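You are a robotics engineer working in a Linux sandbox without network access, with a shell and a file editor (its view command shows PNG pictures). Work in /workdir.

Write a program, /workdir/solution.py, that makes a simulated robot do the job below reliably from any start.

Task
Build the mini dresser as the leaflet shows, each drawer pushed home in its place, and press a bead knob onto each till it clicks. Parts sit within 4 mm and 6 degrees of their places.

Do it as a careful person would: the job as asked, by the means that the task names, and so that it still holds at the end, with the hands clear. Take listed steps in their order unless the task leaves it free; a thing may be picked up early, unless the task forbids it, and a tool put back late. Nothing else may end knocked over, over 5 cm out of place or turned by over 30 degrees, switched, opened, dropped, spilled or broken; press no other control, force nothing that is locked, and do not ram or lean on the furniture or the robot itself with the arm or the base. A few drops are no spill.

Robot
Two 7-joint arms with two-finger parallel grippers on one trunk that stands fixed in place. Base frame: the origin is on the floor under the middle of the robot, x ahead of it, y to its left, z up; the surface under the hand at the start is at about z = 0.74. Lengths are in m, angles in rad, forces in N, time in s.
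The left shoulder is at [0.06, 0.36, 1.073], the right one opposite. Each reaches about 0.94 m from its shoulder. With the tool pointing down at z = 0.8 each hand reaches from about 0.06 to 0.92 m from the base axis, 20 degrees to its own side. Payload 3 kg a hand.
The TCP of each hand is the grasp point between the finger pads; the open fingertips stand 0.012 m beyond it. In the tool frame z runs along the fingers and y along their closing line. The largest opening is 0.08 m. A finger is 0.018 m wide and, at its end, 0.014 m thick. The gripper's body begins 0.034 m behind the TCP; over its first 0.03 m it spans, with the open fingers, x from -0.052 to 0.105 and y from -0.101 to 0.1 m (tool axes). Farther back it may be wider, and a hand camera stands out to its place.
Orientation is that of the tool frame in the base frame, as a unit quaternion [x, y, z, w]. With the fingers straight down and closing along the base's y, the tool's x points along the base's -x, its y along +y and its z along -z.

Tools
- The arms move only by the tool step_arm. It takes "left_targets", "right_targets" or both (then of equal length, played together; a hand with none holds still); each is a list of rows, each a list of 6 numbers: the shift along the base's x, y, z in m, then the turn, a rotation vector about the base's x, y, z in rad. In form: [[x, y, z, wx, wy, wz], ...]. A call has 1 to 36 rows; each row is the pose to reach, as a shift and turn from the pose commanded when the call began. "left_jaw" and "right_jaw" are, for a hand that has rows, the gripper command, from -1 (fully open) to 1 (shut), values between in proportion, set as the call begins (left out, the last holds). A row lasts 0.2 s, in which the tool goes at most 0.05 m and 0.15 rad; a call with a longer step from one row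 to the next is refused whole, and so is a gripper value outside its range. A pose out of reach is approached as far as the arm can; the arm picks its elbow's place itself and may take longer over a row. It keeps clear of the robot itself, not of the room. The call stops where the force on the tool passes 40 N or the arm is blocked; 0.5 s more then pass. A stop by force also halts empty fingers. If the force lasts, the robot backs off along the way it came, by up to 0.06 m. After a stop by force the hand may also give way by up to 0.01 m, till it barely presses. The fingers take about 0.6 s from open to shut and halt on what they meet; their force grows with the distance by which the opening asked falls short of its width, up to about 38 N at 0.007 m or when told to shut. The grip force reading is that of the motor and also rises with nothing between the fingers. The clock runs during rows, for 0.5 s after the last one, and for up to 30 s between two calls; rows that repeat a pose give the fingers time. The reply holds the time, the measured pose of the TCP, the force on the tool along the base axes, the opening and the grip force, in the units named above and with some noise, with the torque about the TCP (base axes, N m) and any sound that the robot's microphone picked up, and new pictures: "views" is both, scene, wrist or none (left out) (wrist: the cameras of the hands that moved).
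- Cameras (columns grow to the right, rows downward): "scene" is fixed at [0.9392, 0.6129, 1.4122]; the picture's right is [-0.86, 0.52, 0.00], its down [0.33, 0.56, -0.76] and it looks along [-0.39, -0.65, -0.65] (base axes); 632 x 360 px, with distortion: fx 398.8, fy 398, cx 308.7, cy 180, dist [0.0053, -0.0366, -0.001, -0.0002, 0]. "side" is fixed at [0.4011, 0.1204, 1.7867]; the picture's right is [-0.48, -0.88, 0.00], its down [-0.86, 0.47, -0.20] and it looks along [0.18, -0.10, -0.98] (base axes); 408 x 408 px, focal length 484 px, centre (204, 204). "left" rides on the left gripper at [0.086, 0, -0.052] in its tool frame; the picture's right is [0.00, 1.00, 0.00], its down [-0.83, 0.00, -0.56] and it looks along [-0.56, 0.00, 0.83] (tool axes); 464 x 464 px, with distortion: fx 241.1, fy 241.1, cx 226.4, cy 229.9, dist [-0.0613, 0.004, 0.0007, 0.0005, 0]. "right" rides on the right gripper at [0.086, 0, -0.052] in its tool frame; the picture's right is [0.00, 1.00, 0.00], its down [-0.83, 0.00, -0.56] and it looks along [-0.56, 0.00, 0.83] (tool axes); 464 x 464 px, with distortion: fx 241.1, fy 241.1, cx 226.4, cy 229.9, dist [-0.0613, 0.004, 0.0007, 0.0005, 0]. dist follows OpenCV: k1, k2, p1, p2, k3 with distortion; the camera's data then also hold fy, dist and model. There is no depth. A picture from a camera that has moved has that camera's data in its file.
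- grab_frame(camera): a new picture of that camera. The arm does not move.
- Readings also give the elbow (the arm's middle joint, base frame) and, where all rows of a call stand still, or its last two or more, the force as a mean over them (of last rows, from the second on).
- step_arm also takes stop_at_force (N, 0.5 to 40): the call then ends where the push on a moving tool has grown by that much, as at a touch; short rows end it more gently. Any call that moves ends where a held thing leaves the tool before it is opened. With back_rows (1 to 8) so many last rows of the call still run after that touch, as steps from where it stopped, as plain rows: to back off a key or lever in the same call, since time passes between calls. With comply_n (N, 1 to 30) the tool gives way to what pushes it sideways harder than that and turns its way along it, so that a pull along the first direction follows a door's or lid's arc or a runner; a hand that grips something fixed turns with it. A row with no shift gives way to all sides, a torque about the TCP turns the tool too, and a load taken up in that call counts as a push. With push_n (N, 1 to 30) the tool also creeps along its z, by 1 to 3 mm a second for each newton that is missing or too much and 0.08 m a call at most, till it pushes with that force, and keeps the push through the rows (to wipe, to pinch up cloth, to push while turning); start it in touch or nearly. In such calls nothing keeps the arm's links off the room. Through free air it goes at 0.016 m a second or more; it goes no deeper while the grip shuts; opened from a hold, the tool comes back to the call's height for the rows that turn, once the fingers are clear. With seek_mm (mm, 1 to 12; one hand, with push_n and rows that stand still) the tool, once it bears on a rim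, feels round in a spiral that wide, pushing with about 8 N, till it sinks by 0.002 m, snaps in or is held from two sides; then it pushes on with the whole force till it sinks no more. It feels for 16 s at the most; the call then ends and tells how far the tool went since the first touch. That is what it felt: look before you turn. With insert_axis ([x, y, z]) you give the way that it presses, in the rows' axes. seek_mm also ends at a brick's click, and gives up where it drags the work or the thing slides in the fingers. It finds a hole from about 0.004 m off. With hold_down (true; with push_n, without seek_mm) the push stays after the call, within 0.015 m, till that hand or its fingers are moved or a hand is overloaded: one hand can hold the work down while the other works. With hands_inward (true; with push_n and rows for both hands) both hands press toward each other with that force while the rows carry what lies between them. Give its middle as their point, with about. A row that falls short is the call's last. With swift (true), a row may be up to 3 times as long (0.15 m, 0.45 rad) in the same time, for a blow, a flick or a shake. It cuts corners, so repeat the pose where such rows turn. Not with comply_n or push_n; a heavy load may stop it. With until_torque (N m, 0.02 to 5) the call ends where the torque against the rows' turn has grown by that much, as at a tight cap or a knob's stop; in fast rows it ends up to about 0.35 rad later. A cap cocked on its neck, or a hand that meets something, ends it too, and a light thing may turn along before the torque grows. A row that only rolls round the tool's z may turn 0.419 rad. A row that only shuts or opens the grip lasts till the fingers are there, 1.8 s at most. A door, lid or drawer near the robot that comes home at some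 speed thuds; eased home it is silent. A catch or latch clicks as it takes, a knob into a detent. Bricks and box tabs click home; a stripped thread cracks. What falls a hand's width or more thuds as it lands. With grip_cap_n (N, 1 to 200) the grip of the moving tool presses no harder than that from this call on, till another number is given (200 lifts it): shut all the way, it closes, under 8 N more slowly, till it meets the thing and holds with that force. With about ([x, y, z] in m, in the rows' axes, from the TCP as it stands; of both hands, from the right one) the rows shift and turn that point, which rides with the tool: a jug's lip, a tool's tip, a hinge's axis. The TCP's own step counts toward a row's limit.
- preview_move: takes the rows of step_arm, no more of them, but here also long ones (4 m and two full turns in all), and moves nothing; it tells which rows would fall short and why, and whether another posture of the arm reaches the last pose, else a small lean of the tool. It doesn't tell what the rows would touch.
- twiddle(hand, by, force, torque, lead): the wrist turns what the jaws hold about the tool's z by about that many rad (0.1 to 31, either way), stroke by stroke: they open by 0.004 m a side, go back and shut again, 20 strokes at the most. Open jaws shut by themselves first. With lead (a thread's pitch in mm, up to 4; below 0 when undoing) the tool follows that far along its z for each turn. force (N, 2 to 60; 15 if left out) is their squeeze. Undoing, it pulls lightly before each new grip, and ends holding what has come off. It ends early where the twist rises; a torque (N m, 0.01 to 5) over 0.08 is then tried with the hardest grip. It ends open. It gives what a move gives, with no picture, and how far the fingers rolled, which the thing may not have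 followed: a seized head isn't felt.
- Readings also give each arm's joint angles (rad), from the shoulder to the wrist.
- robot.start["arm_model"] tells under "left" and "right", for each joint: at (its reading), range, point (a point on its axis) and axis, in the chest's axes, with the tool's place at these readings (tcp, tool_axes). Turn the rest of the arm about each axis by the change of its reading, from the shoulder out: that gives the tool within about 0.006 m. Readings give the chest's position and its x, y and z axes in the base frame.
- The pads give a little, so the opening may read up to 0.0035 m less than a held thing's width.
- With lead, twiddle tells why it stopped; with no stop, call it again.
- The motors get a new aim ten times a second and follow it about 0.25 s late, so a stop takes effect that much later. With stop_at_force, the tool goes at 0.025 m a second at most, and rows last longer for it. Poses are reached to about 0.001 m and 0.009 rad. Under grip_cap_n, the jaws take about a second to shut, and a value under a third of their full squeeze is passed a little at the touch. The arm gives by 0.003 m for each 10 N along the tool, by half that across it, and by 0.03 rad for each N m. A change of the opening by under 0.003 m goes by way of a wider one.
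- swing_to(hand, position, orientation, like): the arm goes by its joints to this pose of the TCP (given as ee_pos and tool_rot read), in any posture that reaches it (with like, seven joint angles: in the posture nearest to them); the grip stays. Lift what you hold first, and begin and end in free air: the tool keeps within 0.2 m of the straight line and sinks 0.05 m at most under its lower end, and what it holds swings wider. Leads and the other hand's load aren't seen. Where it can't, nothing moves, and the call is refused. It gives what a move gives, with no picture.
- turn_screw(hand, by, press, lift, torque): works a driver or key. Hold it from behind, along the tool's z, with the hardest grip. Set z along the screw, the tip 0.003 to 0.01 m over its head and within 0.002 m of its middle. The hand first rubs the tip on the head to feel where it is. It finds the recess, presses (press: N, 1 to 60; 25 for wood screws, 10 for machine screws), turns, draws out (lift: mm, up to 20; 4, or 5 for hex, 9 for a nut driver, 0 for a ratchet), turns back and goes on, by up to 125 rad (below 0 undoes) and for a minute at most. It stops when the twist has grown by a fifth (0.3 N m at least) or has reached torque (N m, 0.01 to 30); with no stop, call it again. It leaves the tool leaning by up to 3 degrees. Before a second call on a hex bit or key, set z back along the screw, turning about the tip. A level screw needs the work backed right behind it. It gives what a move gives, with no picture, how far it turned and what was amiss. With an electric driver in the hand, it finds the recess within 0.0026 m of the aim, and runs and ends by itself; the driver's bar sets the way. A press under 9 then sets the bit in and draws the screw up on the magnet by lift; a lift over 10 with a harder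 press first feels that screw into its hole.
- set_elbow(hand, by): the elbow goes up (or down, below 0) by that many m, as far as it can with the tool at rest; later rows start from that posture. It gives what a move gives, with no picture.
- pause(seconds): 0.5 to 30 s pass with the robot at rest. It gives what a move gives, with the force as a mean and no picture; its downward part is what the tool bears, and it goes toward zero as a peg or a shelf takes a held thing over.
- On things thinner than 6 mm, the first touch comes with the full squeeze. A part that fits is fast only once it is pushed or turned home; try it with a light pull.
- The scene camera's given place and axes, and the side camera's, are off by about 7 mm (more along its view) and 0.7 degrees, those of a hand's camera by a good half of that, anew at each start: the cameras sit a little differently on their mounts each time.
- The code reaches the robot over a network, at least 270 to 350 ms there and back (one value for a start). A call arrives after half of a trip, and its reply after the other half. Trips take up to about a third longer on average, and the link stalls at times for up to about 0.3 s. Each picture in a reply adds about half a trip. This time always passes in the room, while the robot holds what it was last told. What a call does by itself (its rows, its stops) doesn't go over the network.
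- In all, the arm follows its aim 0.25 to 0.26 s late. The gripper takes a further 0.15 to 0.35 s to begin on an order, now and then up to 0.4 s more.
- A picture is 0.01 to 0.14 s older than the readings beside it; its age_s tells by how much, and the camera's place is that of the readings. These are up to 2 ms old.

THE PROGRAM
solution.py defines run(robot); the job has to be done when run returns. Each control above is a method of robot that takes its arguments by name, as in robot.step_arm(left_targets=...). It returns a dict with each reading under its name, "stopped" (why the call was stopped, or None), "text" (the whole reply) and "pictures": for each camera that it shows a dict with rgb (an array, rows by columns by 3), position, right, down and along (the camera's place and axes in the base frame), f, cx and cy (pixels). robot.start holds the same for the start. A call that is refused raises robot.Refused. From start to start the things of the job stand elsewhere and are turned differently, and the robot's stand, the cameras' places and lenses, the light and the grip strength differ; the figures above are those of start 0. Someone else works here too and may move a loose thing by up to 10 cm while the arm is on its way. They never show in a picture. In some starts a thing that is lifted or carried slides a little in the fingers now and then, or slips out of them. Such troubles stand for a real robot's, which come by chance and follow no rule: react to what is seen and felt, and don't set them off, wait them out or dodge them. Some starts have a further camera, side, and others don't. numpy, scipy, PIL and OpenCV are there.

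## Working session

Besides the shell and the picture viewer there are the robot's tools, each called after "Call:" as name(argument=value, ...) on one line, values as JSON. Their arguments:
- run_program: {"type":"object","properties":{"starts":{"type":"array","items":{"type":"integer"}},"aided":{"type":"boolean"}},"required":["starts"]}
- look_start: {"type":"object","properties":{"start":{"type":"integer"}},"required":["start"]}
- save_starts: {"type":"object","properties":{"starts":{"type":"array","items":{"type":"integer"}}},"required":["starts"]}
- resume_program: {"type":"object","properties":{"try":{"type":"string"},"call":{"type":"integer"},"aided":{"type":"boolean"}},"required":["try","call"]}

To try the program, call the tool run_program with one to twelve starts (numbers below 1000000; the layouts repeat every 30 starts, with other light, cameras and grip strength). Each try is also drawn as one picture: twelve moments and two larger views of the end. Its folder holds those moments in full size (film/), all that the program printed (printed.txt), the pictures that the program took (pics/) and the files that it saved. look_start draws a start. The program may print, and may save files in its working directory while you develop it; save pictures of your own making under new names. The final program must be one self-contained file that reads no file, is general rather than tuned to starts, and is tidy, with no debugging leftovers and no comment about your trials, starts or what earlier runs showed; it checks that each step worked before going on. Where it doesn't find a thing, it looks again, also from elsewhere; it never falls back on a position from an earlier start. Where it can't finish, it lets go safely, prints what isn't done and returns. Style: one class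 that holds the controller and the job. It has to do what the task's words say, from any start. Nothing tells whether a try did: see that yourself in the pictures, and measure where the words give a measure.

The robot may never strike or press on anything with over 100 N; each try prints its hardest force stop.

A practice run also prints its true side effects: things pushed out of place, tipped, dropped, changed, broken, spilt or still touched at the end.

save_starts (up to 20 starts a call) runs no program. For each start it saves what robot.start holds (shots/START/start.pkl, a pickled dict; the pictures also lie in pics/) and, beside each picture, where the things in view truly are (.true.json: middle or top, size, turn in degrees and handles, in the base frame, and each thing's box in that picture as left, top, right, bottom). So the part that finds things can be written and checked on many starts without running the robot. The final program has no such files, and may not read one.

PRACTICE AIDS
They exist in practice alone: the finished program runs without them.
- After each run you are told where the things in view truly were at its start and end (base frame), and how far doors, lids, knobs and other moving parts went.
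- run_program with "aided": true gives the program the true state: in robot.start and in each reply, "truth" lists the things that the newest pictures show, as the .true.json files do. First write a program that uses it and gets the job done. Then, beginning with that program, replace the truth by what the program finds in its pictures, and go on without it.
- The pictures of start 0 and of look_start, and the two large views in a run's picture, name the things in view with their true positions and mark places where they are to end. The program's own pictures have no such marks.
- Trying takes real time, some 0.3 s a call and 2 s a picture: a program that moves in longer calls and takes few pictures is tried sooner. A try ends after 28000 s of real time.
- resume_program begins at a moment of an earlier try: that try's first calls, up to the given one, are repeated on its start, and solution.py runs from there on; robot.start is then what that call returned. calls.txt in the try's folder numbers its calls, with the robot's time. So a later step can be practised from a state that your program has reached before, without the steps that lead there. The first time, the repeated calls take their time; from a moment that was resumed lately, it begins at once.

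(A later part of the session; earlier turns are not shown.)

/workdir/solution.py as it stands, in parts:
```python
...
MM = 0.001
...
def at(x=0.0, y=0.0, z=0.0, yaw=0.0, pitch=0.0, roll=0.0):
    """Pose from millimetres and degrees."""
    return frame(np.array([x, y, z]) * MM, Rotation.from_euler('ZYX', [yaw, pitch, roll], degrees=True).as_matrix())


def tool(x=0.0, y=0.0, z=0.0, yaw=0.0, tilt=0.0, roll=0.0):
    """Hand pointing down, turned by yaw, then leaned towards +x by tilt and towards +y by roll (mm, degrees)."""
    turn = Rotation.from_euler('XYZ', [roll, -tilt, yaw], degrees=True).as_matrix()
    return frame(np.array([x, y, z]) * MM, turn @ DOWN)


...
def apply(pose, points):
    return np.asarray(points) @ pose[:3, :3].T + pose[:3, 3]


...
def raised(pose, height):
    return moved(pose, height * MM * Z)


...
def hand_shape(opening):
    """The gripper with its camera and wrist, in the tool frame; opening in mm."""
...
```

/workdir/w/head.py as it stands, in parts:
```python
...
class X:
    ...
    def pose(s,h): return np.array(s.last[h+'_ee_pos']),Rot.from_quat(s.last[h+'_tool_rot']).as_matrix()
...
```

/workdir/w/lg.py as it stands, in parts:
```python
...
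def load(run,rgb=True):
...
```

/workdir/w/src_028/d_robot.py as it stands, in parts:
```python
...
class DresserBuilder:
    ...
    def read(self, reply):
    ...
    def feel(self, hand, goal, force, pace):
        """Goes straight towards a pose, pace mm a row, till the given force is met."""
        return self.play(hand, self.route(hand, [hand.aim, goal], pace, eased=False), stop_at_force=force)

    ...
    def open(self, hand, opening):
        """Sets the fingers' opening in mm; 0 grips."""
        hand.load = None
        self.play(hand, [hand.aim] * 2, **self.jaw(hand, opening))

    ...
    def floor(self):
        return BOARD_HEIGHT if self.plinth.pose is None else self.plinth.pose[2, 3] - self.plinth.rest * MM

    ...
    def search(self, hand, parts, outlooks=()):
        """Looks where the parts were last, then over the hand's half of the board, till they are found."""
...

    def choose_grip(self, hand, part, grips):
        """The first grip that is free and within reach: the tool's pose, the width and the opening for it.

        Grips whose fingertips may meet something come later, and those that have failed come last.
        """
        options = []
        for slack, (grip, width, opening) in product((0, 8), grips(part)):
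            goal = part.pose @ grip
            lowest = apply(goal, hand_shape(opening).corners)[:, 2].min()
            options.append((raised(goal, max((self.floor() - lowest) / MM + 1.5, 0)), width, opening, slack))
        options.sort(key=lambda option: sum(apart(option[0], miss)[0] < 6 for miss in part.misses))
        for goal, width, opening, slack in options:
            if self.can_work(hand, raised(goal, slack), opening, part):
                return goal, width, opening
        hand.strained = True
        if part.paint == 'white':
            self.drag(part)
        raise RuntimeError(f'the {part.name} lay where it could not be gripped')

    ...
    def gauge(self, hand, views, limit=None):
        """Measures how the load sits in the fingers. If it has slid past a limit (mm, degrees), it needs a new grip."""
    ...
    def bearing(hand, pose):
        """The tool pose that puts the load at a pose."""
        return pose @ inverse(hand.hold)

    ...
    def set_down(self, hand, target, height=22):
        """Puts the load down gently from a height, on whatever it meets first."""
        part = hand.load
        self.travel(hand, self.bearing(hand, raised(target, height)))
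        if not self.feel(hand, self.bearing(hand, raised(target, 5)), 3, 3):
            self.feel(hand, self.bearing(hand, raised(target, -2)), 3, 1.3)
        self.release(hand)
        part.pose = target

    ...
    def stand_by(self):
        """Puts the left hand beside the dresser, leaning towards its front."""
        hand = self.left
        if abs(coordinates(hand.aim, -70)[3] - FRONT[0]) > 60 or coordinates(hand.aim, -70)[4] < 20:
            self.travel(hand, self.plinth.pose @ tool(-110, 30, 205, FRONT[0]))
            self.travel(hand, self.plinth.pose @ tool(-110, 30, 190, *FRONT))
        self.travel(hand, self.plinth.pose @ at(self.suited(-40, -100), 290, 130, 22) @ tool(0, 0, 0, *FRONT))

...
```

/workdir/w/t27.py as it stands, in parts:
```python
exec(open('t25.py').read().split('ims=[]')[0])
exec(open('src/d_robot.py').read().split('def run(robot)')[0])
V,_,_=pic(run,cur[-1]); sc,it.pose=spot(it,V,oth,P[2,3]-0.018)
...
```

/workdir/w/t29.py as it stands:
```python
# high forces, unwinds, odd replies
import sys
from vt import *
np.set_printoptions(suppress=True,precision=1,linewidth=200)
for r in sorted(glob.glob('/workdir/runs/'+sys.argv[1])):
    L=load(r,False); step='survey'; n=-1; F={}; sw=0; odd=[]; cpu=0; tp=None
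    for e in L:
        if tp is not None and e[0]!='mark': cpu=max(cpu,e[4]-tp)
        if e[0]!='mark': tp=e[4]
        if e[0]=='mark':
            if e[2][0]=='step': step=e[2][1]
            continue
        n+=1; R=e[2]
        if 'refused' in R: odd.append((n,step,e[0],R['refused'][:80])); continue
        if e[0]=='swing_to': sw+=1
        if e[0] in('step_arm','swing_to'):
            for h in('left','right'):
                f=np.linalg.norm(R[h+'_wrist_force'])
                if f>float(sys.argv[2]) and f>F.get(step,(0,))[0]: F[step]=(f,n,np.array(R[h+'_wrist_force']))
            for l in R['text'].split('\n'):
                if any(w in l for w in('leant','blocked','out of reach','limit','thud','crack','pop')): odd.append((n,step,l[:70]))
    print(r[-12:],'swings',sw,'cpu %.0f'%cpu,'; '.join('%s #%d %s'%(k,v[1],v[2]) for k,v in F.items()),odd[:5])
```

Call:
run_program(starts=[224,223,1056,1118,1102,1008,1103,6])

```text
start 224: the program ran to its end; ended at 1180 s after 692 calls; force stops 0; side effects: none; picture: runs/034_start224/film.png
truly, at the start (base frame, m): side panel middle [0.61, 0.232, 0.805], turned 0.0 degrees; middle panel middle [0.61, 0.185, 0.805], turned 0.0 degrees; side panel middle [0.61, 0.138, 0.805], turned -180.0 degrees; wide panel middle [0.52, 0.185, 0.805], turned -90.0 degrees; card shelf middle [0.6, 0.33, 0.759], turned -90.0 degrees; card shelf middle [0.475, 0.33, 0.759], turned -90.0 degrees; dresser top middle [0.422, 0.185, 0.761], turned -90.0 degrees; card drawer middle [0.468, -0.25, 0.769], turned -90.0 degrees; card drawer middle [0.593, -0.16, 0.769], turned -90.0 degrees; card drawer middle [0.468, -0.16, 0.769], turned -90.0 degrees; card drawer middle [0.593, -0.25, 0.769], turned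 -90.0 degrees; bead knob middle [0.612, -0.34, 0.756], turned -90.0 degrees; bead knob middle [0.552, -0.34, 0.756], turned -90.0 degrees; bead knob middle [0.492, -0.34, 0.756], turned -90.0 degrees; bead knob middle [0.432, -0.34, 0.756], turned -90.0 degrees; grooved plinth middle [0.585, -0.005, 0.757], turned -90.0 degrees
truly, at the end (base frame, m): side panel middle [0.581, 0.054, 0.809], turned 0.0 degrees; middle panel middle [0.581, -0.004, 0.809], turned 0.0 degrees; side panel middle [0.581, -0.063, 0.809], turned -180.0 degrees; wide panel middle [0.628, -0.005, 0.809], turned -90.0 degrees; card shelf middle [0.583, 0.026, 0.812], turned -90.0 degrees; card shelf middle [0.584, -0.034, 0.812], turned 90.0 degrees; dresser top middle [0.587, -0.004, 0.872], turned -90.0 degrees; card drawer middle [0.579, 0.025, 0.787], turned -90.0 degrees; card drawer middle [0.579, -0.036, 0.787], turned -90.0 degrees; card drawer middle [0.58, 0.026, 0.836], turned -90.0 degrees; card drawer middle [0.581, -0.034, 0.836], turned -90.0 degrees; bead knob middle [0.533, 0.026, 0.836], turned -90.0 degrees; bead knob middle [0.532, 0.025, 0.787], turned -90.0 degrees; bead knob middle [0.534, -0.034, 0.836], turned -90.0 degrees; bead knob middle [0.532, -0.036, 0.787], turned -90.0 degrees; mini dresser board middle [0.515, -0.005, 0.75], turned -90.0 degrees
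pink drawer: the pink drawer has slid in the fingers
The dresser is built.

start 223: the program ran to its end; ended at 1198 s after 729 calls; force stops 0; side effects: none; picture: runs/034_start223/film.png
truly, at the start (base frame, m): side panel middle [0.61, 0.182, 0.805], turned 0.0 degrees; middle panel middle [0.61, 0.135, 0.805], turned 0.0 degrees; side panel middle [0.61, 0.088, 0.805], turned -180.0 degrees; wide panel middle [0.52, 0.135, 0.805], turned -90.0 degrees; card shelf middle [0.6, 0.28, 0.759], turned -90.0 degrees; card shelf middle [0.475, 0.28, 0.759], turned -90.0 degrees; dresser top middle [0.422, 0.135, 0.761], turned -90.0 degrees; card drawer middle [0.468, -0.3, 0.769], turned -90.0 degrees; card drawer middle [0.593, -0.21, 0.769], turned -90.0 degrees; card drawer middle [0.468, -0.21, 0.769], turned -90.0 degrees; card drawer middle [0.593, -0.3, 0.769], turned -90.0 degrees; bead knob middle [0.611, -0.39, 0.756], turned -90.0 degrees; bead knob middle [0.551, -0.39, 0.756], turned -90.0 degrees; bead knob middle [0.491, -0.39, 0.756], turned -90.0 degrees; bead knob middle [0.431, -0.39, 0.756], turned -90.0 degrees; grooved plinth middle [0.585, -0.055, 0.757], turned -90.0 degrees
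truly, at the end (base frame, m): side panel middle [0.581, 0.003, 0.809], turned 0.0 degrees; middle panel middle [0.581, -0.055, 0.809], turned 0.0 degrees; side panel middle [0.581, -0.113, 0.809], turned -180.0 degrees; wide panel middle [0.627, -0.055, 0.809], turned -90.0 degrees; card shelf middle [0.583, -0.024, 0.812], turned -89.0 degrees; card shelf middle [0.582, -0.086, 0.812], turned 90.0 degrees; dresser top middle [0.586, -0.055, 0.872], turned -90.0 degrees; card drawer middle [0.579, -0.024, 0.787], turned -90.0 degrees; card drawer middle [0.579, -0.085, 0.787], turned -90.0 degrees; card drawer middle [0.58, -0.024, 0.836], turned -90.0 degrees; card drawer middle [0.58, -0.085, 0.836], turned -90.0 degrees; bead knob middle [0.533, -0.024, 0.836], turned -90.0 degrees; bead knob middle [0.532, -0.085, 0.787], turned -90.0 degrees; bead knob middle [0.533, -0.085, 0.836], turned -90.0 degrees; bead knob middle [0.532, -0.024, 0.787], turned -90.0 degrees; mini dresser board middle [0.515, -0.055, 0.75], turned -90.0 degrees
right shelf: the right shelf slipped out of the fingers
orange drawer: the orange drawer is not seen in the fingers
The dresser is built.

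start 1056: the program ran to its end; ended at 1130 s after 666 calls; force stops 0; side effects: none; picture: runs/034_start1056/film.png
truly, at the start (base frame, m): side panel middle [0.66, 0.332, 0.805], turned 0.0 degrees; middle panel middle [0.66, 0.285, 0.805], turned 0.0 degrees; side panel middle [0.66, 0.238, 0.805], turned -180.0 degrees; wide panel middle [0.57, 0.285, 0.805], turned -90.0 degrees; card shelf middle [0.65, 0.43, 0.759], turned -90.0 degrees; card shelf middle [0.525, 0.43, 0.759], turned -90.0 degrees; dresser top middle [0.424, 0.262, 0.761], turned 91.0 degrees; card drawer middle [0.518, -0.15, 0.769], turned -90.0 degrees; card drawer middle [0.643, -0.06, 0.769], turned -90.0 degrees; card drawer middle [0.518, -0.06, 0.769], turned -90.0 degrees; card drawer middle [0.643, -0.15, 0.769], turned -90.0 degrees; bead knob middle [0.662, -0.24, 0.756], turned -90.0 degrees; bead knob middle [0.602, -0.24, 0.756], turned -90.0 degrees; bead knob middle [0.542, -0.24, 0.756], turned -90.0 degrees; bead knob middle [0.482, -0.24, 0.756], turned -90.0 degrees; mini dresser board middle [0.565, 0.095, 0.75], turned -90.0 degrees
truly, at the end (base frame, m): side panel middle [0.631, 0.153, 0.809], turned 0.0 degrees; middle panel middle [0.631, 0.095, 0.809], turned 0.0 degrees; side panel middle [0.631, 0.037, 0.809], turned -180.0 degrees; wide panel middle [0.678, 0.095, 0.809], turned -90.0 degrees; card shelf middle [0.634, 0.125, 0.812], turned -90.0 degrees; card shelf middle [0.633, 0.065, 0.812], turned -90.0 degrees; dresser top middle [0.636, 0.095, 0.872], turned -90.0 degrees; card drawer middle [0.629, 0.125, 0.787], turned -89.0 degrees; card drawer middle [0.629, 0.065, 0.787], turned -90.0 degrees; card drawer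 middle [0.63, 0.125, 0.836], turned -90.0 degrees; card drawer middle [0.63, 0.066, 0.836], turned -90.0 degrees; bead knob middle [0.583, 0.066, 0.836], turned -90.0 degrees; bead knob middle [0.582, 0.125, 0.787], turned -89.0 degrees; bead knob middle [0.583, 0.125, 0.836], turned -90.0 degrees; bead knob middle [0.582, 0.064, 0.787], turned -90.0 degrees; mini dresser board middle [0.565, 0.095, 0.75], turned -90.0 degrees
The dresser is built.

start 1118: the program ran to its end; ended at 1172 s after 694 calls; force stops 1, the hardest at 40 N; side effects: none; picture: runs/034_start1118/film.png
truly, at the start (base frame, m): side panel middle [0.76, 0.332, 0.805], turned 0.0 degrees; middle panel middle [0.76, 0.285, 0.805], turned 0.0 degrees; side panel middle [0.76, 0.238, 0.805], turned -180.0 degrees; wide panel middle [0.67, 0.285, 0.805], turned -90.0 degrees; card shelf middle [0.75, 0.43, 0.759], turned -90.0 degrees; card shelf middle [0.625, 0.43, 0.759], turned -90.0 degrees; dresser top middle [0.584, 0.188, 0.761], turned -87.0 degrees; card drawer middle [0.618, -0.15, 0.769], turned -90.0 degrees; card drawer middle [0.743, -0.06, 0.769], turned -90.0 degrees; card drawer middle [0.618, -0.06, 0.769], turned -90.0 degrees; card drawer middle [0.743, -0.15, 0.769], turned -90.0 degrees; bead knob middle [0.762, -0.24, 0.756], turned -90.0 degrees; bead knob middle [0.702, -0.24, 0.756], turned -90.0 degrees; bead knob middle [0.642, -0.24, 0.756], turned -90.0 degrees; bead knob middle [0.582, -0.24, 0.756], turned -90.0 degrees; mini dresser board middle [0.665, 0.095, 0.75], turned -90.0 degrees
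truly, at the end (base frame, m): side panel middle [0.731, 0.153, 0.809], turned 0.0 degrees; middle panel middle [0.731, 0.096, 0.809], turned 0.0 degrees; side panel middle [0.731, 0.037, 0.809], turned -180.0 degrees; wide panel middle [0.778, 0.096, 0.809], turned -90.0 degrees; card shelf middle [0.734, 0.126, 0.812], turned -90.0 degrees; card shelf middle [0.734, 0.065, 0.813], turned -89.0 degrees; dresser top middle [0.737, 0.097, 0.872], turned -90.0 degrees; card drawer middle [0.729, 0.126, 0.787], turned -90.0 degrees; card drawer middle [0.729, 0.064, 0.787], turned -90.0 degrees; card drawer middle [0.73, 0.126, 0.836], turned -91.0 degrees; card drawer middle [0.731, 0.067, 0.836], turned -90.0 degrees; bead knob middle [0.684, 0.067, 0.836], turned -90.0 degrees; bead knob middle [0.683, 0.064, 0.787], turned -90.0 degrees; bead knob middle [0.682, 0.126, 0.787], turned -90.0 degrees; bead knob middle [0.683, 0.127, 0.836], turned -91.0 degrees; mini dresser board middle [0.665, 0.095, 0.75], turned -90.0 degrees
orange knob: the right arm was stopped
The dresser is built.

start 1102: the program ran to its end; ended at 1154 s after 689 calls; force stops 0; side effects: none; picture: runs/034_start1102/film.png
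truly, at the start (base frame, m): side panel middle [0.56, 0.282, 0.805], turned 0.0 degrees; middle panel middle [0.56, 0.235, 0.805], turned 0.0 degrees; side panel middle [0.56, 0.188, 0.805], turned -180.0 degrees; wide panel middle [0.47, 0.235, 0.805], turned -90.0 degrees; card shelf middle [0.55, 0.38, 0.759], turned -90.0 degrees; card shelf middle [0.425, 0.38, 0.759], turned -90.0 degrees; dresser top middle [0.411, 0.016, 0.761], turned -94.0 degrees; card drawer middle [0.418, -0.2, 0.769], turned -90.0 degrees; card drawer middle [0.543, -0.11, 0.769], turned -90.0 degrees; card drawer middle [0.418, -0.11, 0.769], turned -90.0 degrees; card drawer middle [0.543, -0.2, 0.769], turned -90.0 degrees; bead knob middle [0.562, -0.29, 0.756], turned -90.0 degrees; bead knob middle [0.502, -0.29, 0.756], turned -90.0 degrees; bead knob middle [0.442, -0.29, 0.756], turned -90.0 degrees; bead knob middle [0.382, -0.29, 0.756], turned -90.0 degrees; grooved plinth middle [0.535, 0.045, 0.757], turned -90.0 degrees
truly, at the end (base frame, m): side panel middle [0.531, 0.103, 0.809], turned 0.0 degrees; middle panel middle [0.531, 0.045, 0.809], turned 0.0 degrees; side panel middle [0.531, -0.013, 0.809], turned -180.0 degrees; wide panel middle [0.578, 0.045, 0.809], turned -90.0 degrees; card shelf middle [0.533, 0.075, 0.812], turned -89.0 degrees; card shelf middle [0.534, 0.014, 0.812], turned 90.0 degrees; dresser top middle [0.537, 0.045, 0.872], turned -90.0 degrees; card drawer middle [0.529, 0.076, 0.787], turned -90.0 degrees; card drawer middle [0.529, 0.014, 0.787], turned -90.0 degrees; card drawer middle [0.53, 0.074, 0.836], turned -90.0 degrees; card drawer middle [0.531, 0.015, 0.836], turned -90.0 degrees; bead knob middle [0.484, 0.015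, 0.836], turned -90.0 degrees; bead knob middle [0.483, 0.014, 0.787], turned -90.0 degrees; bead knob middle [0.483, 0.074, 0.836], turned -90.0 degrees; bead knob middle [0.482, 0.075, 0.787], turned -90.0 degrees; grooved plinth middle [0.536, 0.045, 0.757], turned -90.0 degrees
The dresser is built.

start 1008: the program ran to its end; ended at 1179 s after 694 calls; force stops 0; side effects: none; picture: runs/034_start1008/film.png
truly, at the start (base frame, m): side panel middle [0.66, 0.282, 0.805], turned 0.0 degrees; middle panel middle [0.66, 0.235, 0.805], turned 0.0 degrees; side panel middle [0.66, 0.188, 0.805], turned -180.0 degrees; wide panel middle [0.57, 0.235, 0.805], turned -90.0 degrees; card shelf middle [0.65, 0.38, 0.759], turned -90.0 degrees; card shelf middle [0.525, 0.38, 0.759], turned -90.0 degrees; dresser top middle [0.472, 0.235, 0.761], turned -90.0 degrees; card drawer middle [0.518, -0.2, 0.769], turned -90.0 degrees; card drawer middle [0.643, -0.11, 0.769], turned -90.0 degrees; card drawer middle [0.518, -0.11, 0.769], turned -90.0 degrees; card drawer middle [0.643, -0.2, 0.769], turned -90.0 degrees; bead knob middle [0.661, -0.29, 0.756], turned -90.0 degrees; bead knob middle [0.601, -0.29, 0.756], turned -90.0 degrees; bead knob middle [0.541, -0.29, 0.756], turned -90.0 degrees; bead knob middle [0.481, -0.29, 0.756], turned -90.0 degrees; mini dresser leaflet middle [0.866, -0.033, 0.873], turned -92.0 degrees
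truly, at the end (base frame, m): side panel middle [0.631, 0.103, 0.809], turned 0.0 degrees; middle panel middle [0.631, 0.046, 0.809], turned 0.0 degrees; side panel middle [0.631, -0.012, 0.809], turned 180.0 degrees; wide panel middle [0.678, 0.046, 0.809], turned -90.0 degrees; card shelf middle [0.633, 0.076, 0.812], turned -90.0 degrees; card shelf middle [0.633, 0.016, 0.813], turned -90.0 degrees; dresser top middle [0.637, 0.046, 0.872], turned -90.0 degrees; card drawer middle [0.629, 0.076, 0.787], turned -90.0 degrees; card drawer middle [0.629, 0.015, 0.787], turned -91.0 degrees; card drawer middle [0.63, 0.077, 0.836], turned -91.0 degrees; card drawer middle [0.631, 0.016, 0.836], turned -90.0 degrees; bead knob middle [0.583, 0.077, 0.836], turned -91.0 degrees; bead knob middle [0.582, 0.016, 0.787], turned -91.0 degrees; bead knob middle [0.584, 0.017, 0.836], turned -90.0 degrees; bead knob middle [0.583, 0.076, 0.787], turned -90.0 degrees; mini dresser board middle [0.565, 0.045, 0.75], turned -90.0 degrees
The dresser is built.

start 1103: the program ran to its end; ended at 1146 s after 655 calls; force stops 0; side effects: none; picture: runs/034_start1103/film.png
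truly, at the start (base frame, m): side panel middle [0.71, 0.282, 0.805], turned 0.0 degrees; middle panel middle [0.71, 0.235, 0.805], turned 0.0 degrees; side panel middle [0.71, 0.188, 0.805], turned -180.0 degrees; wide panel middle [0.62, 0.235, 0.805], turned -90.0 degrees; card shelf middle [0.7, 0.38, 0.759], turned -90.0 degrees; card shelf middle [0.575, 0.38, 0.759], turned -90.0 degrees; dresser top middle [0.492, 0.251, 0.761], turned -80.0 degrees; card drawer middle [0.568, -0.2, 0.769], turned -90.0 degrees; card drawer middle [0.693, -0.11, 0.769], turned -90.0 degrees; card drawer middle [0.568, -0.11, 0.769], turned -90.0 degrees; card drawer middle [0.693, -0.2, 0.769], turned -90.0 degrees; bead knob middle [0.712, -0.29, 0.756], turned -90.0 degrees; bead knob middle [0.652, -0.29, 0.756], turned -90.0 degrees; bead knob middle [0.592, -0.29, 0.756], turned -90.0 degrees; bead knob middle [0.532, -0.29, 0.756], turned -90.0 degrees; grooved plinth middle [0.685, 0.045, 0.757], turned -90.0 degrees
truly, at the end (base frame, m): side panel middle [0.681, 0.103, 0.809], turned 0.0 degrees; middle panel middle [0.681, 0.045, 0.809], turned 0.0 degrees; side panel middle [0.681, -0.013, 0.809], turned 180.0 degrees; wide panel middle [0.728, 0.045, 0.809], turned -90.0 degrees; card shelf middle [0.683, 0.076, 0.812], turned -90.0 degrees; card shelf middle [0.683, 0.015, 0.812], turned 90.0 degrees; dresser top middle [0.687, 0.045, 0.872], turned -90.0 degrees; card drawer middle [0.679, 0.075, 0.787], turned -90.0 degrees; card drawer middle [0.679, 0.015, 0.787], turned -90.0 degrees; card drawer middle [0.68, 0.075, 0.836], turned -90.0 degrees; card drawer middle [0.681, 0.015, 0.836], turned -90.0 degrees; bead knob middle [0.632, 0.015, 0.787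], turned -90.0 degrees; bead knob middle [0.633, 0.076, 0.836], turned -90.0 degrees; bead knob middle [0.634, 0.015, 0.836], turned -90.0 degrees; bead knob middle [0.632, 0.075, 0.787], turned -90.0 degrees; mini dresser board middle [0.615, 0.045, 0.75], turned -90.0 degrees
The dresser is built.

start 6: the program ran to its end; ended at 1178 s after 681 calls; force stops 0; side effects: none; picture: runs/034_start6/film.png
truly, at the start (base frame, m): side panel middle [0.66, 0.332, 0.805], turned 0.0 degrees; middle panel middle [0.66, 0.285, 0.805], turned 0.0 degrees; side panel middle [0.66, 0.238, 0.805], turned -180.0 degrees; wide panel middle [0.57, 0.285, 0.805], turned -90.0 degrees; card shelf middle [0.65, 0.43, 0.759], turned -90.0 degrees; card shelf middle [0.525, 0.43, 0.759], turned -90.0 degrees; dresser top middle [0.424, 0.262, 0.761], turned 91.0 degrees; card drawer middle [0.518, -0.15, 0.769], turned -90.0 degrees; card drawer middle [0.643, -0.06, 0.769], turned -90.0 degrees; card drawer middle [0.518, -0.06, 0.769], turned -90.0 degrees; card drawer middle [0.643, -0.15, 0.769], turned -90.0 degrees; bead knob middle [0.661, -0.24, 0.756], turned -90.0 degrees; bead knob middle [0.601, -0.24, 0.756], turned -90.0 degrees; bead knob middle [0.541, -0.24, 0.756], turned -90.0 degrees; bead knob middle [0.481, -0.24, 0.756], turned -90.0 degrees; mini dresser leaflet middle [0.847, 0.062, 0.873], turned -87.0 degrees
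truly, at the end (base frame, m): side panel middle [0.631, 0.154, 0.809], turned 0.0 degrees; middle panel middle [0.631, 0.096, 0.809], turned 0.0 degrees; side panel middle [0.631, 0.037, 0.809], turned -180.0 degrees; wide panel middle [0.678, 0.096, 0.809], turned -90.0 degrees; card shelf middle [0.633, 0.127, 0.812], turned -90.0 degrees; card shelf middle [0.633, 0.065, 0.813], turned -90.0 degrees; dresser top middle [0.637, 0.096, 0.872], turned -90.0 degrees; card drawer middle [0.629, 0.126, 0.787], turned -90.0 degrees; card drawer middle [0.629, 0.065, 0.787], turned -90.0 degrees; card drawer middle [0.63, 0.127, 0.836], turned -90.0 degrees; card drawer middle [0.631, 0.067, 0.836], turned -90.0 degrees; bead knob middle [0.583, 0.127, 0.836], turned -90.0 degrees; bead knob middle [0.582, 0.126, 0.787], turned -90.0 degrees; bead knob middle [0.584, 0.066, 0.836], turned -90.0 degrees; bead knob middle [0.582, 0.065, 0.787], turned -90.0 degrees; mini dresser board middle [0.565, 0.095, 0.75], turned -90.0 degrees
The dresser is built.
```

```bash
cd /workdir/w; python lv.py 034_start1118 'orange knob' -a -f | grep -v creep | cut -c1-330 | head -30; python t29.py '034*' 7 | cut -c1-250
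```

```text
#569 step orange knob 0
  #570 985s l r12 [-99.0 290.2 129.5 -152.0 36.5 17.4] F [0.1 -0.3 0.0] w20.9  
  #572 990s r r15 [-161.1 -360.0 61.7 75.1 -0.0 -0.2] F [-0.1 0.3 -0.7] w40.2  
   fit orange knob 0.32 v[79] at [-154.7 -337.3 -9.8 0.0 0.0 65.4] 
   spot orange knob 0.66 v[79] at [-154.4 -334.4 -10.0 0.0 0.0 -4.0] 
  #575 995s r r15 [-181.4 -332.5 62.3 -3.9 0.1 -0.1] F [0.3 1.1 -0.6] w40.2  
   fit orange knob 0.55 v[80] at [-154.7 -335.3 -10.0 0.0 0.0 0.0] 
   hole orange knob 0.95 -0.69
  #578 997s r r2 [-150.6 -336.4 40.9 -0.2 -0.1 -0.2] F [0.3 -0.1 0.1] w40.2  
  #579 1000s r r9 [-151.8 -335.7 1.8 -0.3 -0.0 -0.2] F [0.9 0.1 0.6] w40.2  
  #580 1002s r r5 [-152.1 -334.2 -3.8 0.2 -0.1 0.1] F [1.0 -0.1 -0.7] w40.2  
  #581 1003s r r1 [-152.1 -334.2 -3.7 0.2 -0.1 0.1] F [-0.9 0.4 0.2] w40.2  
  #582 1005s r r2 [-152.1 -334.2 -3.7 0.2 -0.1 0.1] F [0.0 0.0 0.5] w16.2  
  #583 1006s r r2 [-151.4 -335.1 10.5 0.2 -0.0 0.1] F [-0.3 -0.5 -0.4] w16.2  
  #585 1010s r r12 [-157.5 0.3 18.7 0.2 -0.1 0.1] F [-0.2 -0.5 0.9] w16.2  
  #586 1012s r r6 [-158.4 1.0 1.1 0.2 -0.1 0.1] F [0.2 -0.3 0.2] w16.2  
  #587 1014s r r6 [-156.9 1.1 -3.8 0.2 -0.0 0.2] F [-0.6 1.8 2.0] w16.2  
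  #588 1015s r r2 [-158.1 0.2 -5.1 -0.3 0.0 0.1] F [0.1 0.6 0.6] w40.2 stopped in row 1 (right hand): the force on the tool passed its limit at 40 N (the readings are from after the stop) q [0.85, 0.88, -0.14, 1.59, 0.18, 0.69, 0.62]
   setback orange knob the right arm was stopped
#588 step orange knob 1
  #590 1017s r r3 [-187.6 -1.9 61.3 0.1 0.1 0.2] F [0.0 -0.7 -0.1] w40.2  
   fit orange knob 0.52 v[81] seat [-106.4 -29.9 -80.1 0.2 0.0 -0.8] 
   hole orange knob 0.95 -0.69
  #593 1019s r r2 [-156.8 0.0 42.5 -0.8 -0.1 0.2] F [0.5 1.2 0.0] w40.2  
  #594 1022s r r9 [-155.7 1.9 1.9 -0.8 0.0 0.2] F [-0.7 0.2 -0.4] w40.2  
  #595 1024s r r6 [-157.5 -0.1 -5.3 -0.8 0.0 0.2] F [0.4 -1.0 0.3] w40.2  
  #596 1025s r r1 [-157.4 -0.1 -5.3 -0.8 0.0 0.2] F [-0.6 -0.7 -0.1] w40.2  
  #597 1027s r r2 [-157.6 -0.2 -4.2 -0.8 0.0 0.2] F [-0.1 -0.1 -0.5] w16.2  
  #598 1028s r r2 [-158.1 1.1 8.9 -0.8 0.0 0.2] F [-1.0 -0.8 -0.3] w16.2  
  #600 1030s r r1 [-159.2 2.0 17.8 -0.3 0.0 0.2] F [0.2 -0.1 -0.8] w16.2  
34_start1008 swings 0 cpu 7  []
34_start1056 swings 0 cpu 7 middle panel #92 [ 1.  -0.1  7.2] []
34_start1102 swings 0 cpu 8 middle panel #113 [3.5 2.  8.2] []
34_start1103 swings 0 cpu 7  []
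34_start1118 swings 0 cpu 7 left panel #139 [-2.3  0.8 10. ] [(588, 'orange knob', 'stopped in row 1 (right hand): the force on the tool passed its limit ')]
034_start223 swings 0 cpu 7 left panel #126 [-0.5  0.3  8. ]; top #240 [1.2 0.3 7.4] []
034_start224 swings 0 cpu 12  []
s/034_start6 swings 0 cpu 10 top #211 [0.  0.1 7.2] []
```

```bash
cd /workdir/w && python - <<'E'
from lv import *
L=[e for e in load('034_start1118',False) if e[0]!='mark']
for n in (587,588): print(L[n][0],{k:(np.round(np.array(v)*1e3,2).tolist() if 'targets' in k else v) for k,v in L[n][1].items()}); print(L[n][2]['text'][:900]); print()
rows=[]
for d in sorted(glob.glob('../runs/034*')+glob.glob('../runs/027*')):
    step='';P=None;prev=None
    for e in load(d,False):
        if e[0]=='mark':
            a=e[2]
            if a[0]=='step': step=a[1]
            if a[0]=='cal': P=a[3]
            continue
        if e[0]=='step_arm' and 'knob' in step and 'right_targets' in e[1] and 'refused' not in e[2]:
            r=e[2]
            if e[1].get('right_jaw')==0 and len(e[1]['right_targets'])==2 and prev['right_gripper_width']<0.02:
                rows.append([(prev['right_ee_pos'][2]-.748)*1e3,prev['right_wrist_force'][2],(r['right_ee_pos'][2]-.748)*1e3,r['right_wrist_force'][2],(P[2,3]-.766)*1e3,'much as' in prev['text']])
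            prev=r
R=np.array(rows); print(len(R)); print(np.percentile(R,[0,10,50,90,100],axis=0)); print(R[np.argsort(R[:,2])[:8]])
E
```

```text
step_arm {'right_targets': [[0.04, -0.04, -1.15, -0.08, -0.08, -0.18], [0.07, -0.07, -2.31, -0.17, -0.17, -0.35], [0.11, -0.11, -3.46, -0.25, -0.25, -0.53], [0.15, -0.14, -4.62, -0.33, -0.33, -0.71], [0.18, -0.18, -5.77, -0.42, -0.42, -0.88], [0.22, -0.22, -6.93, -0.5, -0.5, -1.06]], 'stop_at_force': 3}
time_s: 1013.8
left_ee_pos: [0.6356, 0.3851, 0.8954]
left_tool_rot: [0.922, 0.181, 0.335, -0.065]
left_wrist_force: [-0.3, -0.3, 0.0]
left_ft_torque: [-0.02, -0.02, -0.01]
left_gripper_width: 0.0209
left_grasp_force: 0.1
left_joint angles: [0.014, 0.305, -0.143, 2.215, -1.943, 0.143, -0.962]
left_elbow: [0.2337, 0.3699, 1.3493]
right_ee_pos: [0.5786, 0.0961, 0.7618]
right_tool_rot: [-0.003, 1.0, 0.002, 0.0]
right_wrist_force: [-0.6, 1.8, 2.0]
right_ft_torque: [-0.01, 0.0, 0.03]
right_gripper_width: 0.0162
right_grasp_force: 28.9
right_joint angles: [0.845, 0.88, -0.141, 1.58, 0.176, 0.693, 0.614]
right_elbow: [0.2683, -0.145, 1.2116]
right joints allow a turn about the tool's z of: [1.745, -4.887]
chest position: [-0.0, 0.0003, 1.0729]
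chest axes: [[1.0, 0.0, 0.0], [0.0, 1.0, 0.0], [0.0, 0.0, 1.0]]

step_arm {'right_targets': [[0.0, 0.0, 0.0, 0.0, 0.0, 0.0], [0.0, 0.0, 0.0, 0.0, 0.0, 0.0]], 'right_jaw': 0.0}
time_s: 1015.1
left_ee_pos: [0.6356, 0.3851, 0.8954]
left_tool_rot: [0.922, 0.181, 0.335, -0.065]
left_wrist_force: [-0.1, 0.6, 0.3]
left_mean force: [0.32, -0.01, 0.14]
left_ft_torque: [0.03, 0.02, -0.01]
left_gripper_width: 0.0209
left_grasp_force: 0.0
left_joint angles: [0.014, 0.305, -0.143, 2.215, -1.943, 0.143, -0.962]
left_elbow: [0.2337, 0.3699, 1.3493]
right_ee_pos: [0.5774, 0.0952, 0.7605]
right_tool_rot: [0.002, 1.0, 0.001, 0.0]
right_wrist_force: [0.1, 0.6, 0.6]
right_mean force: [-0.25, 0.86, 3.32]
right_ft_torque: [0.01, -0.02, 0.02]
right_gripper_width: 0.0402
right_grasp_force: 0.1
right_joint angles: [0.848, 0.878, -0.143, 1.587, 0.178, 0.689, 0.621]
right_elbow: [0.265, -0.1476, 1.2131]
right joints allow a turn about the tool's z of: [1.745, -4.887]
chest position: [-0.0, 0.0003, 1.0729]
chest axes: [[1.0, 0.0, 0.0], [0.0, 1.0, 0.0], [0.0, 0.0, 1.0]]
stops so far: 1, t

73
[[13.1 -0.9 12.5 -1.1 -0.8 0.0]
 [13.8 -0.5 13.8 -0.7 -0.5 1.0]
 [14.8 0.3 14.8 0.0 0.0 1.0]
 [15.8 1.0 15.8 0.7 0.5 1.0]
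 [17.9 2.1 17.9 1.5 0.8 1.0]]
[[13.8 2.0 12.5 0.6 -0.4 0.0]
 [13.2 2.1 12.5 1.3 -0.4 0.0]
 [13.1 0.6 13.1 -0.1 0.0 1.0]
 [13.3 0.5 13.2 0.1 -0.4 1.0]
 [13.4 0.0 13.4 -0.7 0.5 1.0]
 [13.5 0.6 13.5 0.0 0.2 1.0]
 [13.7 1.3 13.7 -0.3 0.2 1.0]
 [13.9 -0.8 13.8 -0.4 0.2 1.0]]
```

```bash
cd /workdir/w && cat > ed.py <<'E'
def edit(f,*pairs):
    s=open('/workdir/w/src/'+f).read()
    for a,b in pairs:
        assert s.count(a)==1,(s.count(a),a); s=s.replace(a,b)
    open('/workdir/w/src/'+f,'w').write(s)
E
python - <<'E'
from ed import edit
edit('d_robot.py',
('''        options = []
        for slack, (grip, width, opening) in product((0, 8), grips(part)):
            goal = part.pose @ grip
            lowest = apply(goal, hand_shape(opening).corners)[:, 2].min()
            options.append((raised(goal, max((self.floor() - lowest) / MM + 1.5, 0)), width, opening, slack))
''','''        options = [(self.off_board(part.pose @ grip, opening), width, opening, slack)
                   for slack, (grip, width, opening) in product((0, 8), grips(part))]
'''),
('''    def choose_grip(self''','''    def off_board(self, pose, opening):
        """A tool pose, raised as far as is needed to keep the fingertips clear of the board."""
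        lowest = apply(pose, hand_shape(opening).corners)[:, 2].min()
        return raised(pose, max((self.floor() - lowest) / MM + 1.5, 0))

    def choose_grip(self'''),
('''            self.feel(hand, self.bearing(hand, raised(target, -2)), 3, 1.3)''','''            self.feel(hand, self.off_board(self.bearing(hand, raised(target, -2)), hand.clear), 3, 1.3)'''))
s=open('build.py').read()
s=s.replace('''rep(\'\'\'        self.stand_by()\\n        self.search(self.right\'\'\',\'\'\'        return\\n        self.search(self.right\'\'\')''','''rep(\'\'\'        self.stand_by()\\n        with suppress\'\'\',\'\'\'        return\\n        with suppress\'\'\')''')
s=s.replace("for a in sys.argv[1:]:","""if 'swing' in sys.argv:
    rep("            self.gauge(hand, views, (14, 15))\\n","            if not hasattr(part, 'swung'):\\n                part.swung = part.loose = True; raise RuntimeError('test swing')\\n            self.gauge(hand, views, (14, 15))\\n")
    rep("        ground = self.plinth.pose @ at(-135, 20, -self.plinth.rest)\\n","        t = 8 if 'left' in hand.load.name and self.plinth.pose[0, 3] < 0.6 else -15 if 'left' in hand.load.name else -37 if self.plinth.pose[0, 3] < 0.7 else -50\\n        ground = self.plinth.pose @ at(-135 if t > -20 else -172, 20, -self.plinth.rest)\\n")
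    rep("tool(0, 0, 100, 0, 8)","tool(0, 0, 100, 0, t)"); rep("tool(0, 0, 16, 0, 8)","tool(0, 0, 16, 0, t)"); rep("np.sin(angle), 0, 8)","np.sin(angle), 0, t)")
    rep(", (self.fit_top, 'top'):",":")
for a in sys.argv[1:]:""")
open('build.py','w').write(s)
E
python build.py carcass swing && grep -n "t = 8" -A12 ../solution.py | cut -c1-150
```

```text
1527 lines
1167:        t = 8 if 'left' in hand.load.name and self.plinth.pose[0, 3] < 0.6 else -15 if 'left' in hand.load.name else -37 if self.plinth.pose[0, 3
1168-        ground = self.plinth.pose @ at(-135 if t > -20 else -172, 20, -self.plinth.rest)
1169-        self.move(hand, raised(hand.aim, 50))
1170-        self.travel(hand, ground @ tool(0, 0, 100, 0, t))
1171-        self.feel(hand, ground @ tool(0, 0, 16, 0, t), 2, 2)
1172-        slope = np.arcsin(min(offset(ground, hand.pose)[2] / length, 1))
1173-        self.mark('hung', slope / DEG, hand.force)  #DBG
1174-        self.play(hand, [ground @ tool(length * (np.cos(slope) - np.cos(angle)), 0, length * np.sin(angle), 0, t)
1175-                         for angle in np.arange(slope, 0.2, -0.04)], stop_at_force=8)
1176-        self.mark('laid', offset(ground, hand.pose), hand.force, self.text)  #DBG
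1177-        self.release(hand)
1178-
1179-    def slide_shelf(self, part):
```

Call:
run_program(starts=[2,8,6])

```text
start 2: the program ran to its end; ended at 504 s after 265 calls; force stops 0; side effects: none; picture: runs/035_start2/film.png
truly, at the start (base frame, m): side panel middle [0.56, 0.282, 0.805], turned 0.0 degrees; middle panel middle [0.56, 0.235, 0.805], turned 0.0 degrees; side panel middle [0.56, 0.188, 0.805], turned -180.0 degrees; wide panel middle [0.47, 0.235, 0.805], turned -90.0 degrees; card shelf middle [0.55, 0.38, 0.759], turned -90.0 degrees; card shelf middle [0.425, 0.38, 0.759], turned -90.0 degrees; dresser top middle [0.338, 0.125, 0.761], turned 87.0 degrees; card drawer middle [0.418, -0.2, 0.769], turned -90.0 degrees; card drawer middle [0.543, -0.11, 0.769], turned -90.0 degrees; card drawer middle [0.418, -0.11, 0.769], turned -90.0 degrees; card drawer middle [0.543, -0.2, 0.769], turned -90.0 degrees; bead knob middle [0.562, -0.29, 0.756], turned -90.0 degrees; bead knob middle [0.502, -0.29, 0.756], turned -90.0 degrees; bead knob middle [0.442, -0.29, 0.756], turned -90.0 degrees; bead knob middle [0.382, -0.29, 0.756], turned -90.0 degrees; mini dresser leaflet middle [0.743, 0.083, 0.873], turned -87.0 degrees
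truly, at the end (base frame, m): side panel middle [0.529, 0.103, 0.809], turned 0.0 degrees; middle panel middle [0.529, 0.045, 0.809], turned 0.0 degrees; side panel middle [0.529, -0.013, 0.809], turned -180.0 degrees; wide panel middle [0.576, 0.046, 0.809], turned -90.0 degrees; card shelf middle [0.53, 0.076, 0.813], turned -90.0 degrees; card shelf middle [0.53, 0.014, 0.812], turned -90.0 degrees; dresser top middle [0.336, 0.126, 0.761], turned 87.0 degrees; card drawer middle [0.418, -0.2, 0.769], turned -90.0 degrees; card drawer middle [0.543, -0.11, 0.769], turned -90.0 degrees; card drawer middle [0.418, -0.11, 0.769], turned -90.0 degrees; card drawer middle [0.543, -0.2, 0.769], turned -90.0 degrees; bead knob middle [0.562, -0.29, 0.756], turned -90.0 degrees; bead knob middle [0.502, -0.29, 0.756], turned -90.0 degrees; bead knob middle [0.442, -0.29, 0.756], turned -90.0 degrees; bead knob middle [0.382, -0.29, 0.756], turned -90.0 degrees; mini dresser board middle [0.465, 0.045, 0.75], turned -90.0 degrees
right shelf: test swing
right shelf: the right shelf had to be laid down for a better grip
left shelf: test swing
left shelf: the left shelf had to be laid down for a better grip
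Not done: top, pink drawer, teal drawer, orange drawer, blue drawer, pink knob, teal knob, orange knob, blue knob

start 8: the program ran to its end; ended at 511 s after 299 calls; force stops 0; side effects: none; picture: runs/035_start8/film.png
truly, at the start (base frame, m): side panel middle [0.76, 0.332, 0.805], turned 0.0 degrees; middle panel middle [0.76, 0.285, 0.805], turned 0.0 degrees; side panel middle [0.76, 0.238, 0.805], turned -180.0 degrees; wide panel middle [0.67, 0.285, 0.805], turned -90.0 degrees; card shelf middle [0.75, 0.43, 0.759], turned -90.0 degrees; card shelf middle [0.625, 0.43, 0.759], turned -90.0 degrees; dresser top middle [0.584, 0.188, 0.761], turned -87.0 degrees; card drawer middle [0.618, -0.15, 0.769], turned -90.0 degrees; card drawer middle [0.743, -0.06, 0.769], turned -90.0 degrees; card drawer middle [0.618, -0.06, 0.769], turned -90.0 degrees; card drawer middle [0.743, -0.15, 0.769], turned -90.0 degrees; bead knob middle [0.761, -0.24, 0.756], turned -90.0 degrees; bead knob middle [0.701, -0.24, 0.756], turned -90.0 degrees; bead knob middle [0.641, -0.24, 0.756], turned -90.0 degrees; bead knob middle [0.581, -0.24, 0.756], turned -90.0 degrees; mini dresser board middle [0.665, 0.095, 0.75], turned -90.0 degrees
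truly, at the end (base frame, m): side panel middle [0.729, 0.153, 0.809], turned 0.0 degrees; middle panel middle [0.73, 0.095, 0.809], turned 0.0 degrees; side panel middle [0.73, 0.037, 0.809], turned -179.0 degrees; wide panel middle [0.776, 0.095, 0.809], turned -90.0 degrees; card shelf middle [0.75, 0.43, 0.759], turned -90.0 degrees; card shelf middle [0.555, 0.103, 0.775], turned 179.0 degrees; dresser top middle [0.584, 0.188, 0.761], turned -87.0 degrees; card drawer middle [0.618, -0.15, 0.769], turned -90.0 degrees; card drawer middle [0.743, -0.06, 0.769], turned -90.0 degrees; card drawer middle [0.618, -0.06, 0.769], turned -90.0 degrees; card drawer middle [0.743, -0.15, 0.769], turned -90.0 degrees; bead knob middle [0.762, -0.24, 0.756], turned -90.0 degrees; bead knob middle [0.702, -0.24, 0.756], turned -90.0 degrees; bead knob middle [0.642, -0.24, 0.756], turned -90.0 degrees; bead knob middle [0.582, -0.24, 0.756], turned -90.0 degrees; mini dresser board middle [0.665, 0.095, 0.75], turned -90.0 degrees
right shelf: test swing
right shelf: the fingers did not close on the right shelf
right shelf: could not find the right shelf
right shelf: could not find the right shelf
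right shelf: could not find the right shelf
right shelf: could not find the right shelf
right shelf: could not find the right shelf
Not done: right shelf, left shelf, top, pink drawer, teal drawer, orange drawer, blue drawer, pink knob, teal knob, orange knob, blue knob

start 6: the program ran to its end; ended at 571 s after 294 calls; force stops 0; side effects: none; picture: runs/035_start6/film.png
truly, at the start (base frame, m): side panel middle [0.66, 0.332, 0.805], turned 0.0 degrees; middle panel middle [0.66, 0.285, 0.805], turned 0.0 degrees; side panel middle [0.66, 0.238, 0.805], turned -180.0 degrees; wide panel middle [0.57, 0.285, 0.805], turned -90.0 degrees; card shelf middle [0.65, 0.43, 0.759], turned -90.0 degrees; card shelf middle [0.525, 0.43, 0.759], turned -90.0 degrees; dresser top middle [0.424, 0.262, 0.761], turned 91.0 degrees; card drawer middle [0.518, -0.15, 0.769], turned -90.0 degrees; card drawer middle [0.643, -0.06, 0.769], turned -90.0 degrees; card drawer middle [0.518, -0.06, 0.769], turned -90.0 degrees; card drawer middle [0.643, -0.15, 0.769], turned -90.0 degrees; bead knob middle [0.661, -0.24, 0.756], turned -90.0 degrees; bead knob middle [0.601, -0.24, 0.756], turned -90.0 degrees; bead knob middle [0.541, -0.24, 0.756], turned -90.0 degrees; bead knob middle [0.481, -0.24, 0.756], turned -90.0 degrees; mini dresser leaflet middle [0.847, 0.062, 0.873], turned -87.0 degrees
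truly, at the end (base frame, m): side panel middle [0.631, 0.153, 0.809], turned 0.0 degrees; middle panel middle [0.631, 0.095, 0.809], turned 0.0 degrees; side panel middle [0.63, 0.037, 0.809], turned 180.0 degrees; wide panel middle [0.677, 0.094, 0.809], turned -90.0 degrees; card shelf middle [0.632, 0.125, 0.812], turned -90.0 degrees; card shelf middle [0.631, 0.065, 0.812], turned -90.0 degrees; dresser top middle [0.424, 0.262, 0.761], turned 91.0 degrees; card drawer middle [0.518, -0.15, 0.769], turned -90.0 degrees; card drawer middle [0.643, -0.06, 0.769], turned -90.0 degrees; card drawer middle [0.518, -0.06, 0.769], turned -90.0 degrees; card drawer middle [0.643, -0.15, 0.769], turned -90.0 degrees; bead knob middle [0.662, -0.24, 0.756], turned -90.0 degrees; bead knob middle [0.602, -0.24, 0.756], turned -90.0 degrees; bead knob middle [0.542, -0.24, 0.756], turned -90.0 degrees; bead knob middle [0.482, -0.24, 0.756], turned -90.0 degrees; mini dresser board middle [0.565, 0.095, 0.75], turned -90.0 degrees
right shelf: the right shelf slipped out of the fingers
right shelf: the right shelf had to be laid down for a better grip
right shelf: test swing
right shelf: the right shelf had to be laid down for a better grip
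left shelf: test swing
left shelf: the left shelf had to be laid down for a better grip
Not done: top, pink drawer, teal drawer, orange drawer, blue drawer, pink knob, teal knob, orange knob, blue knob
```

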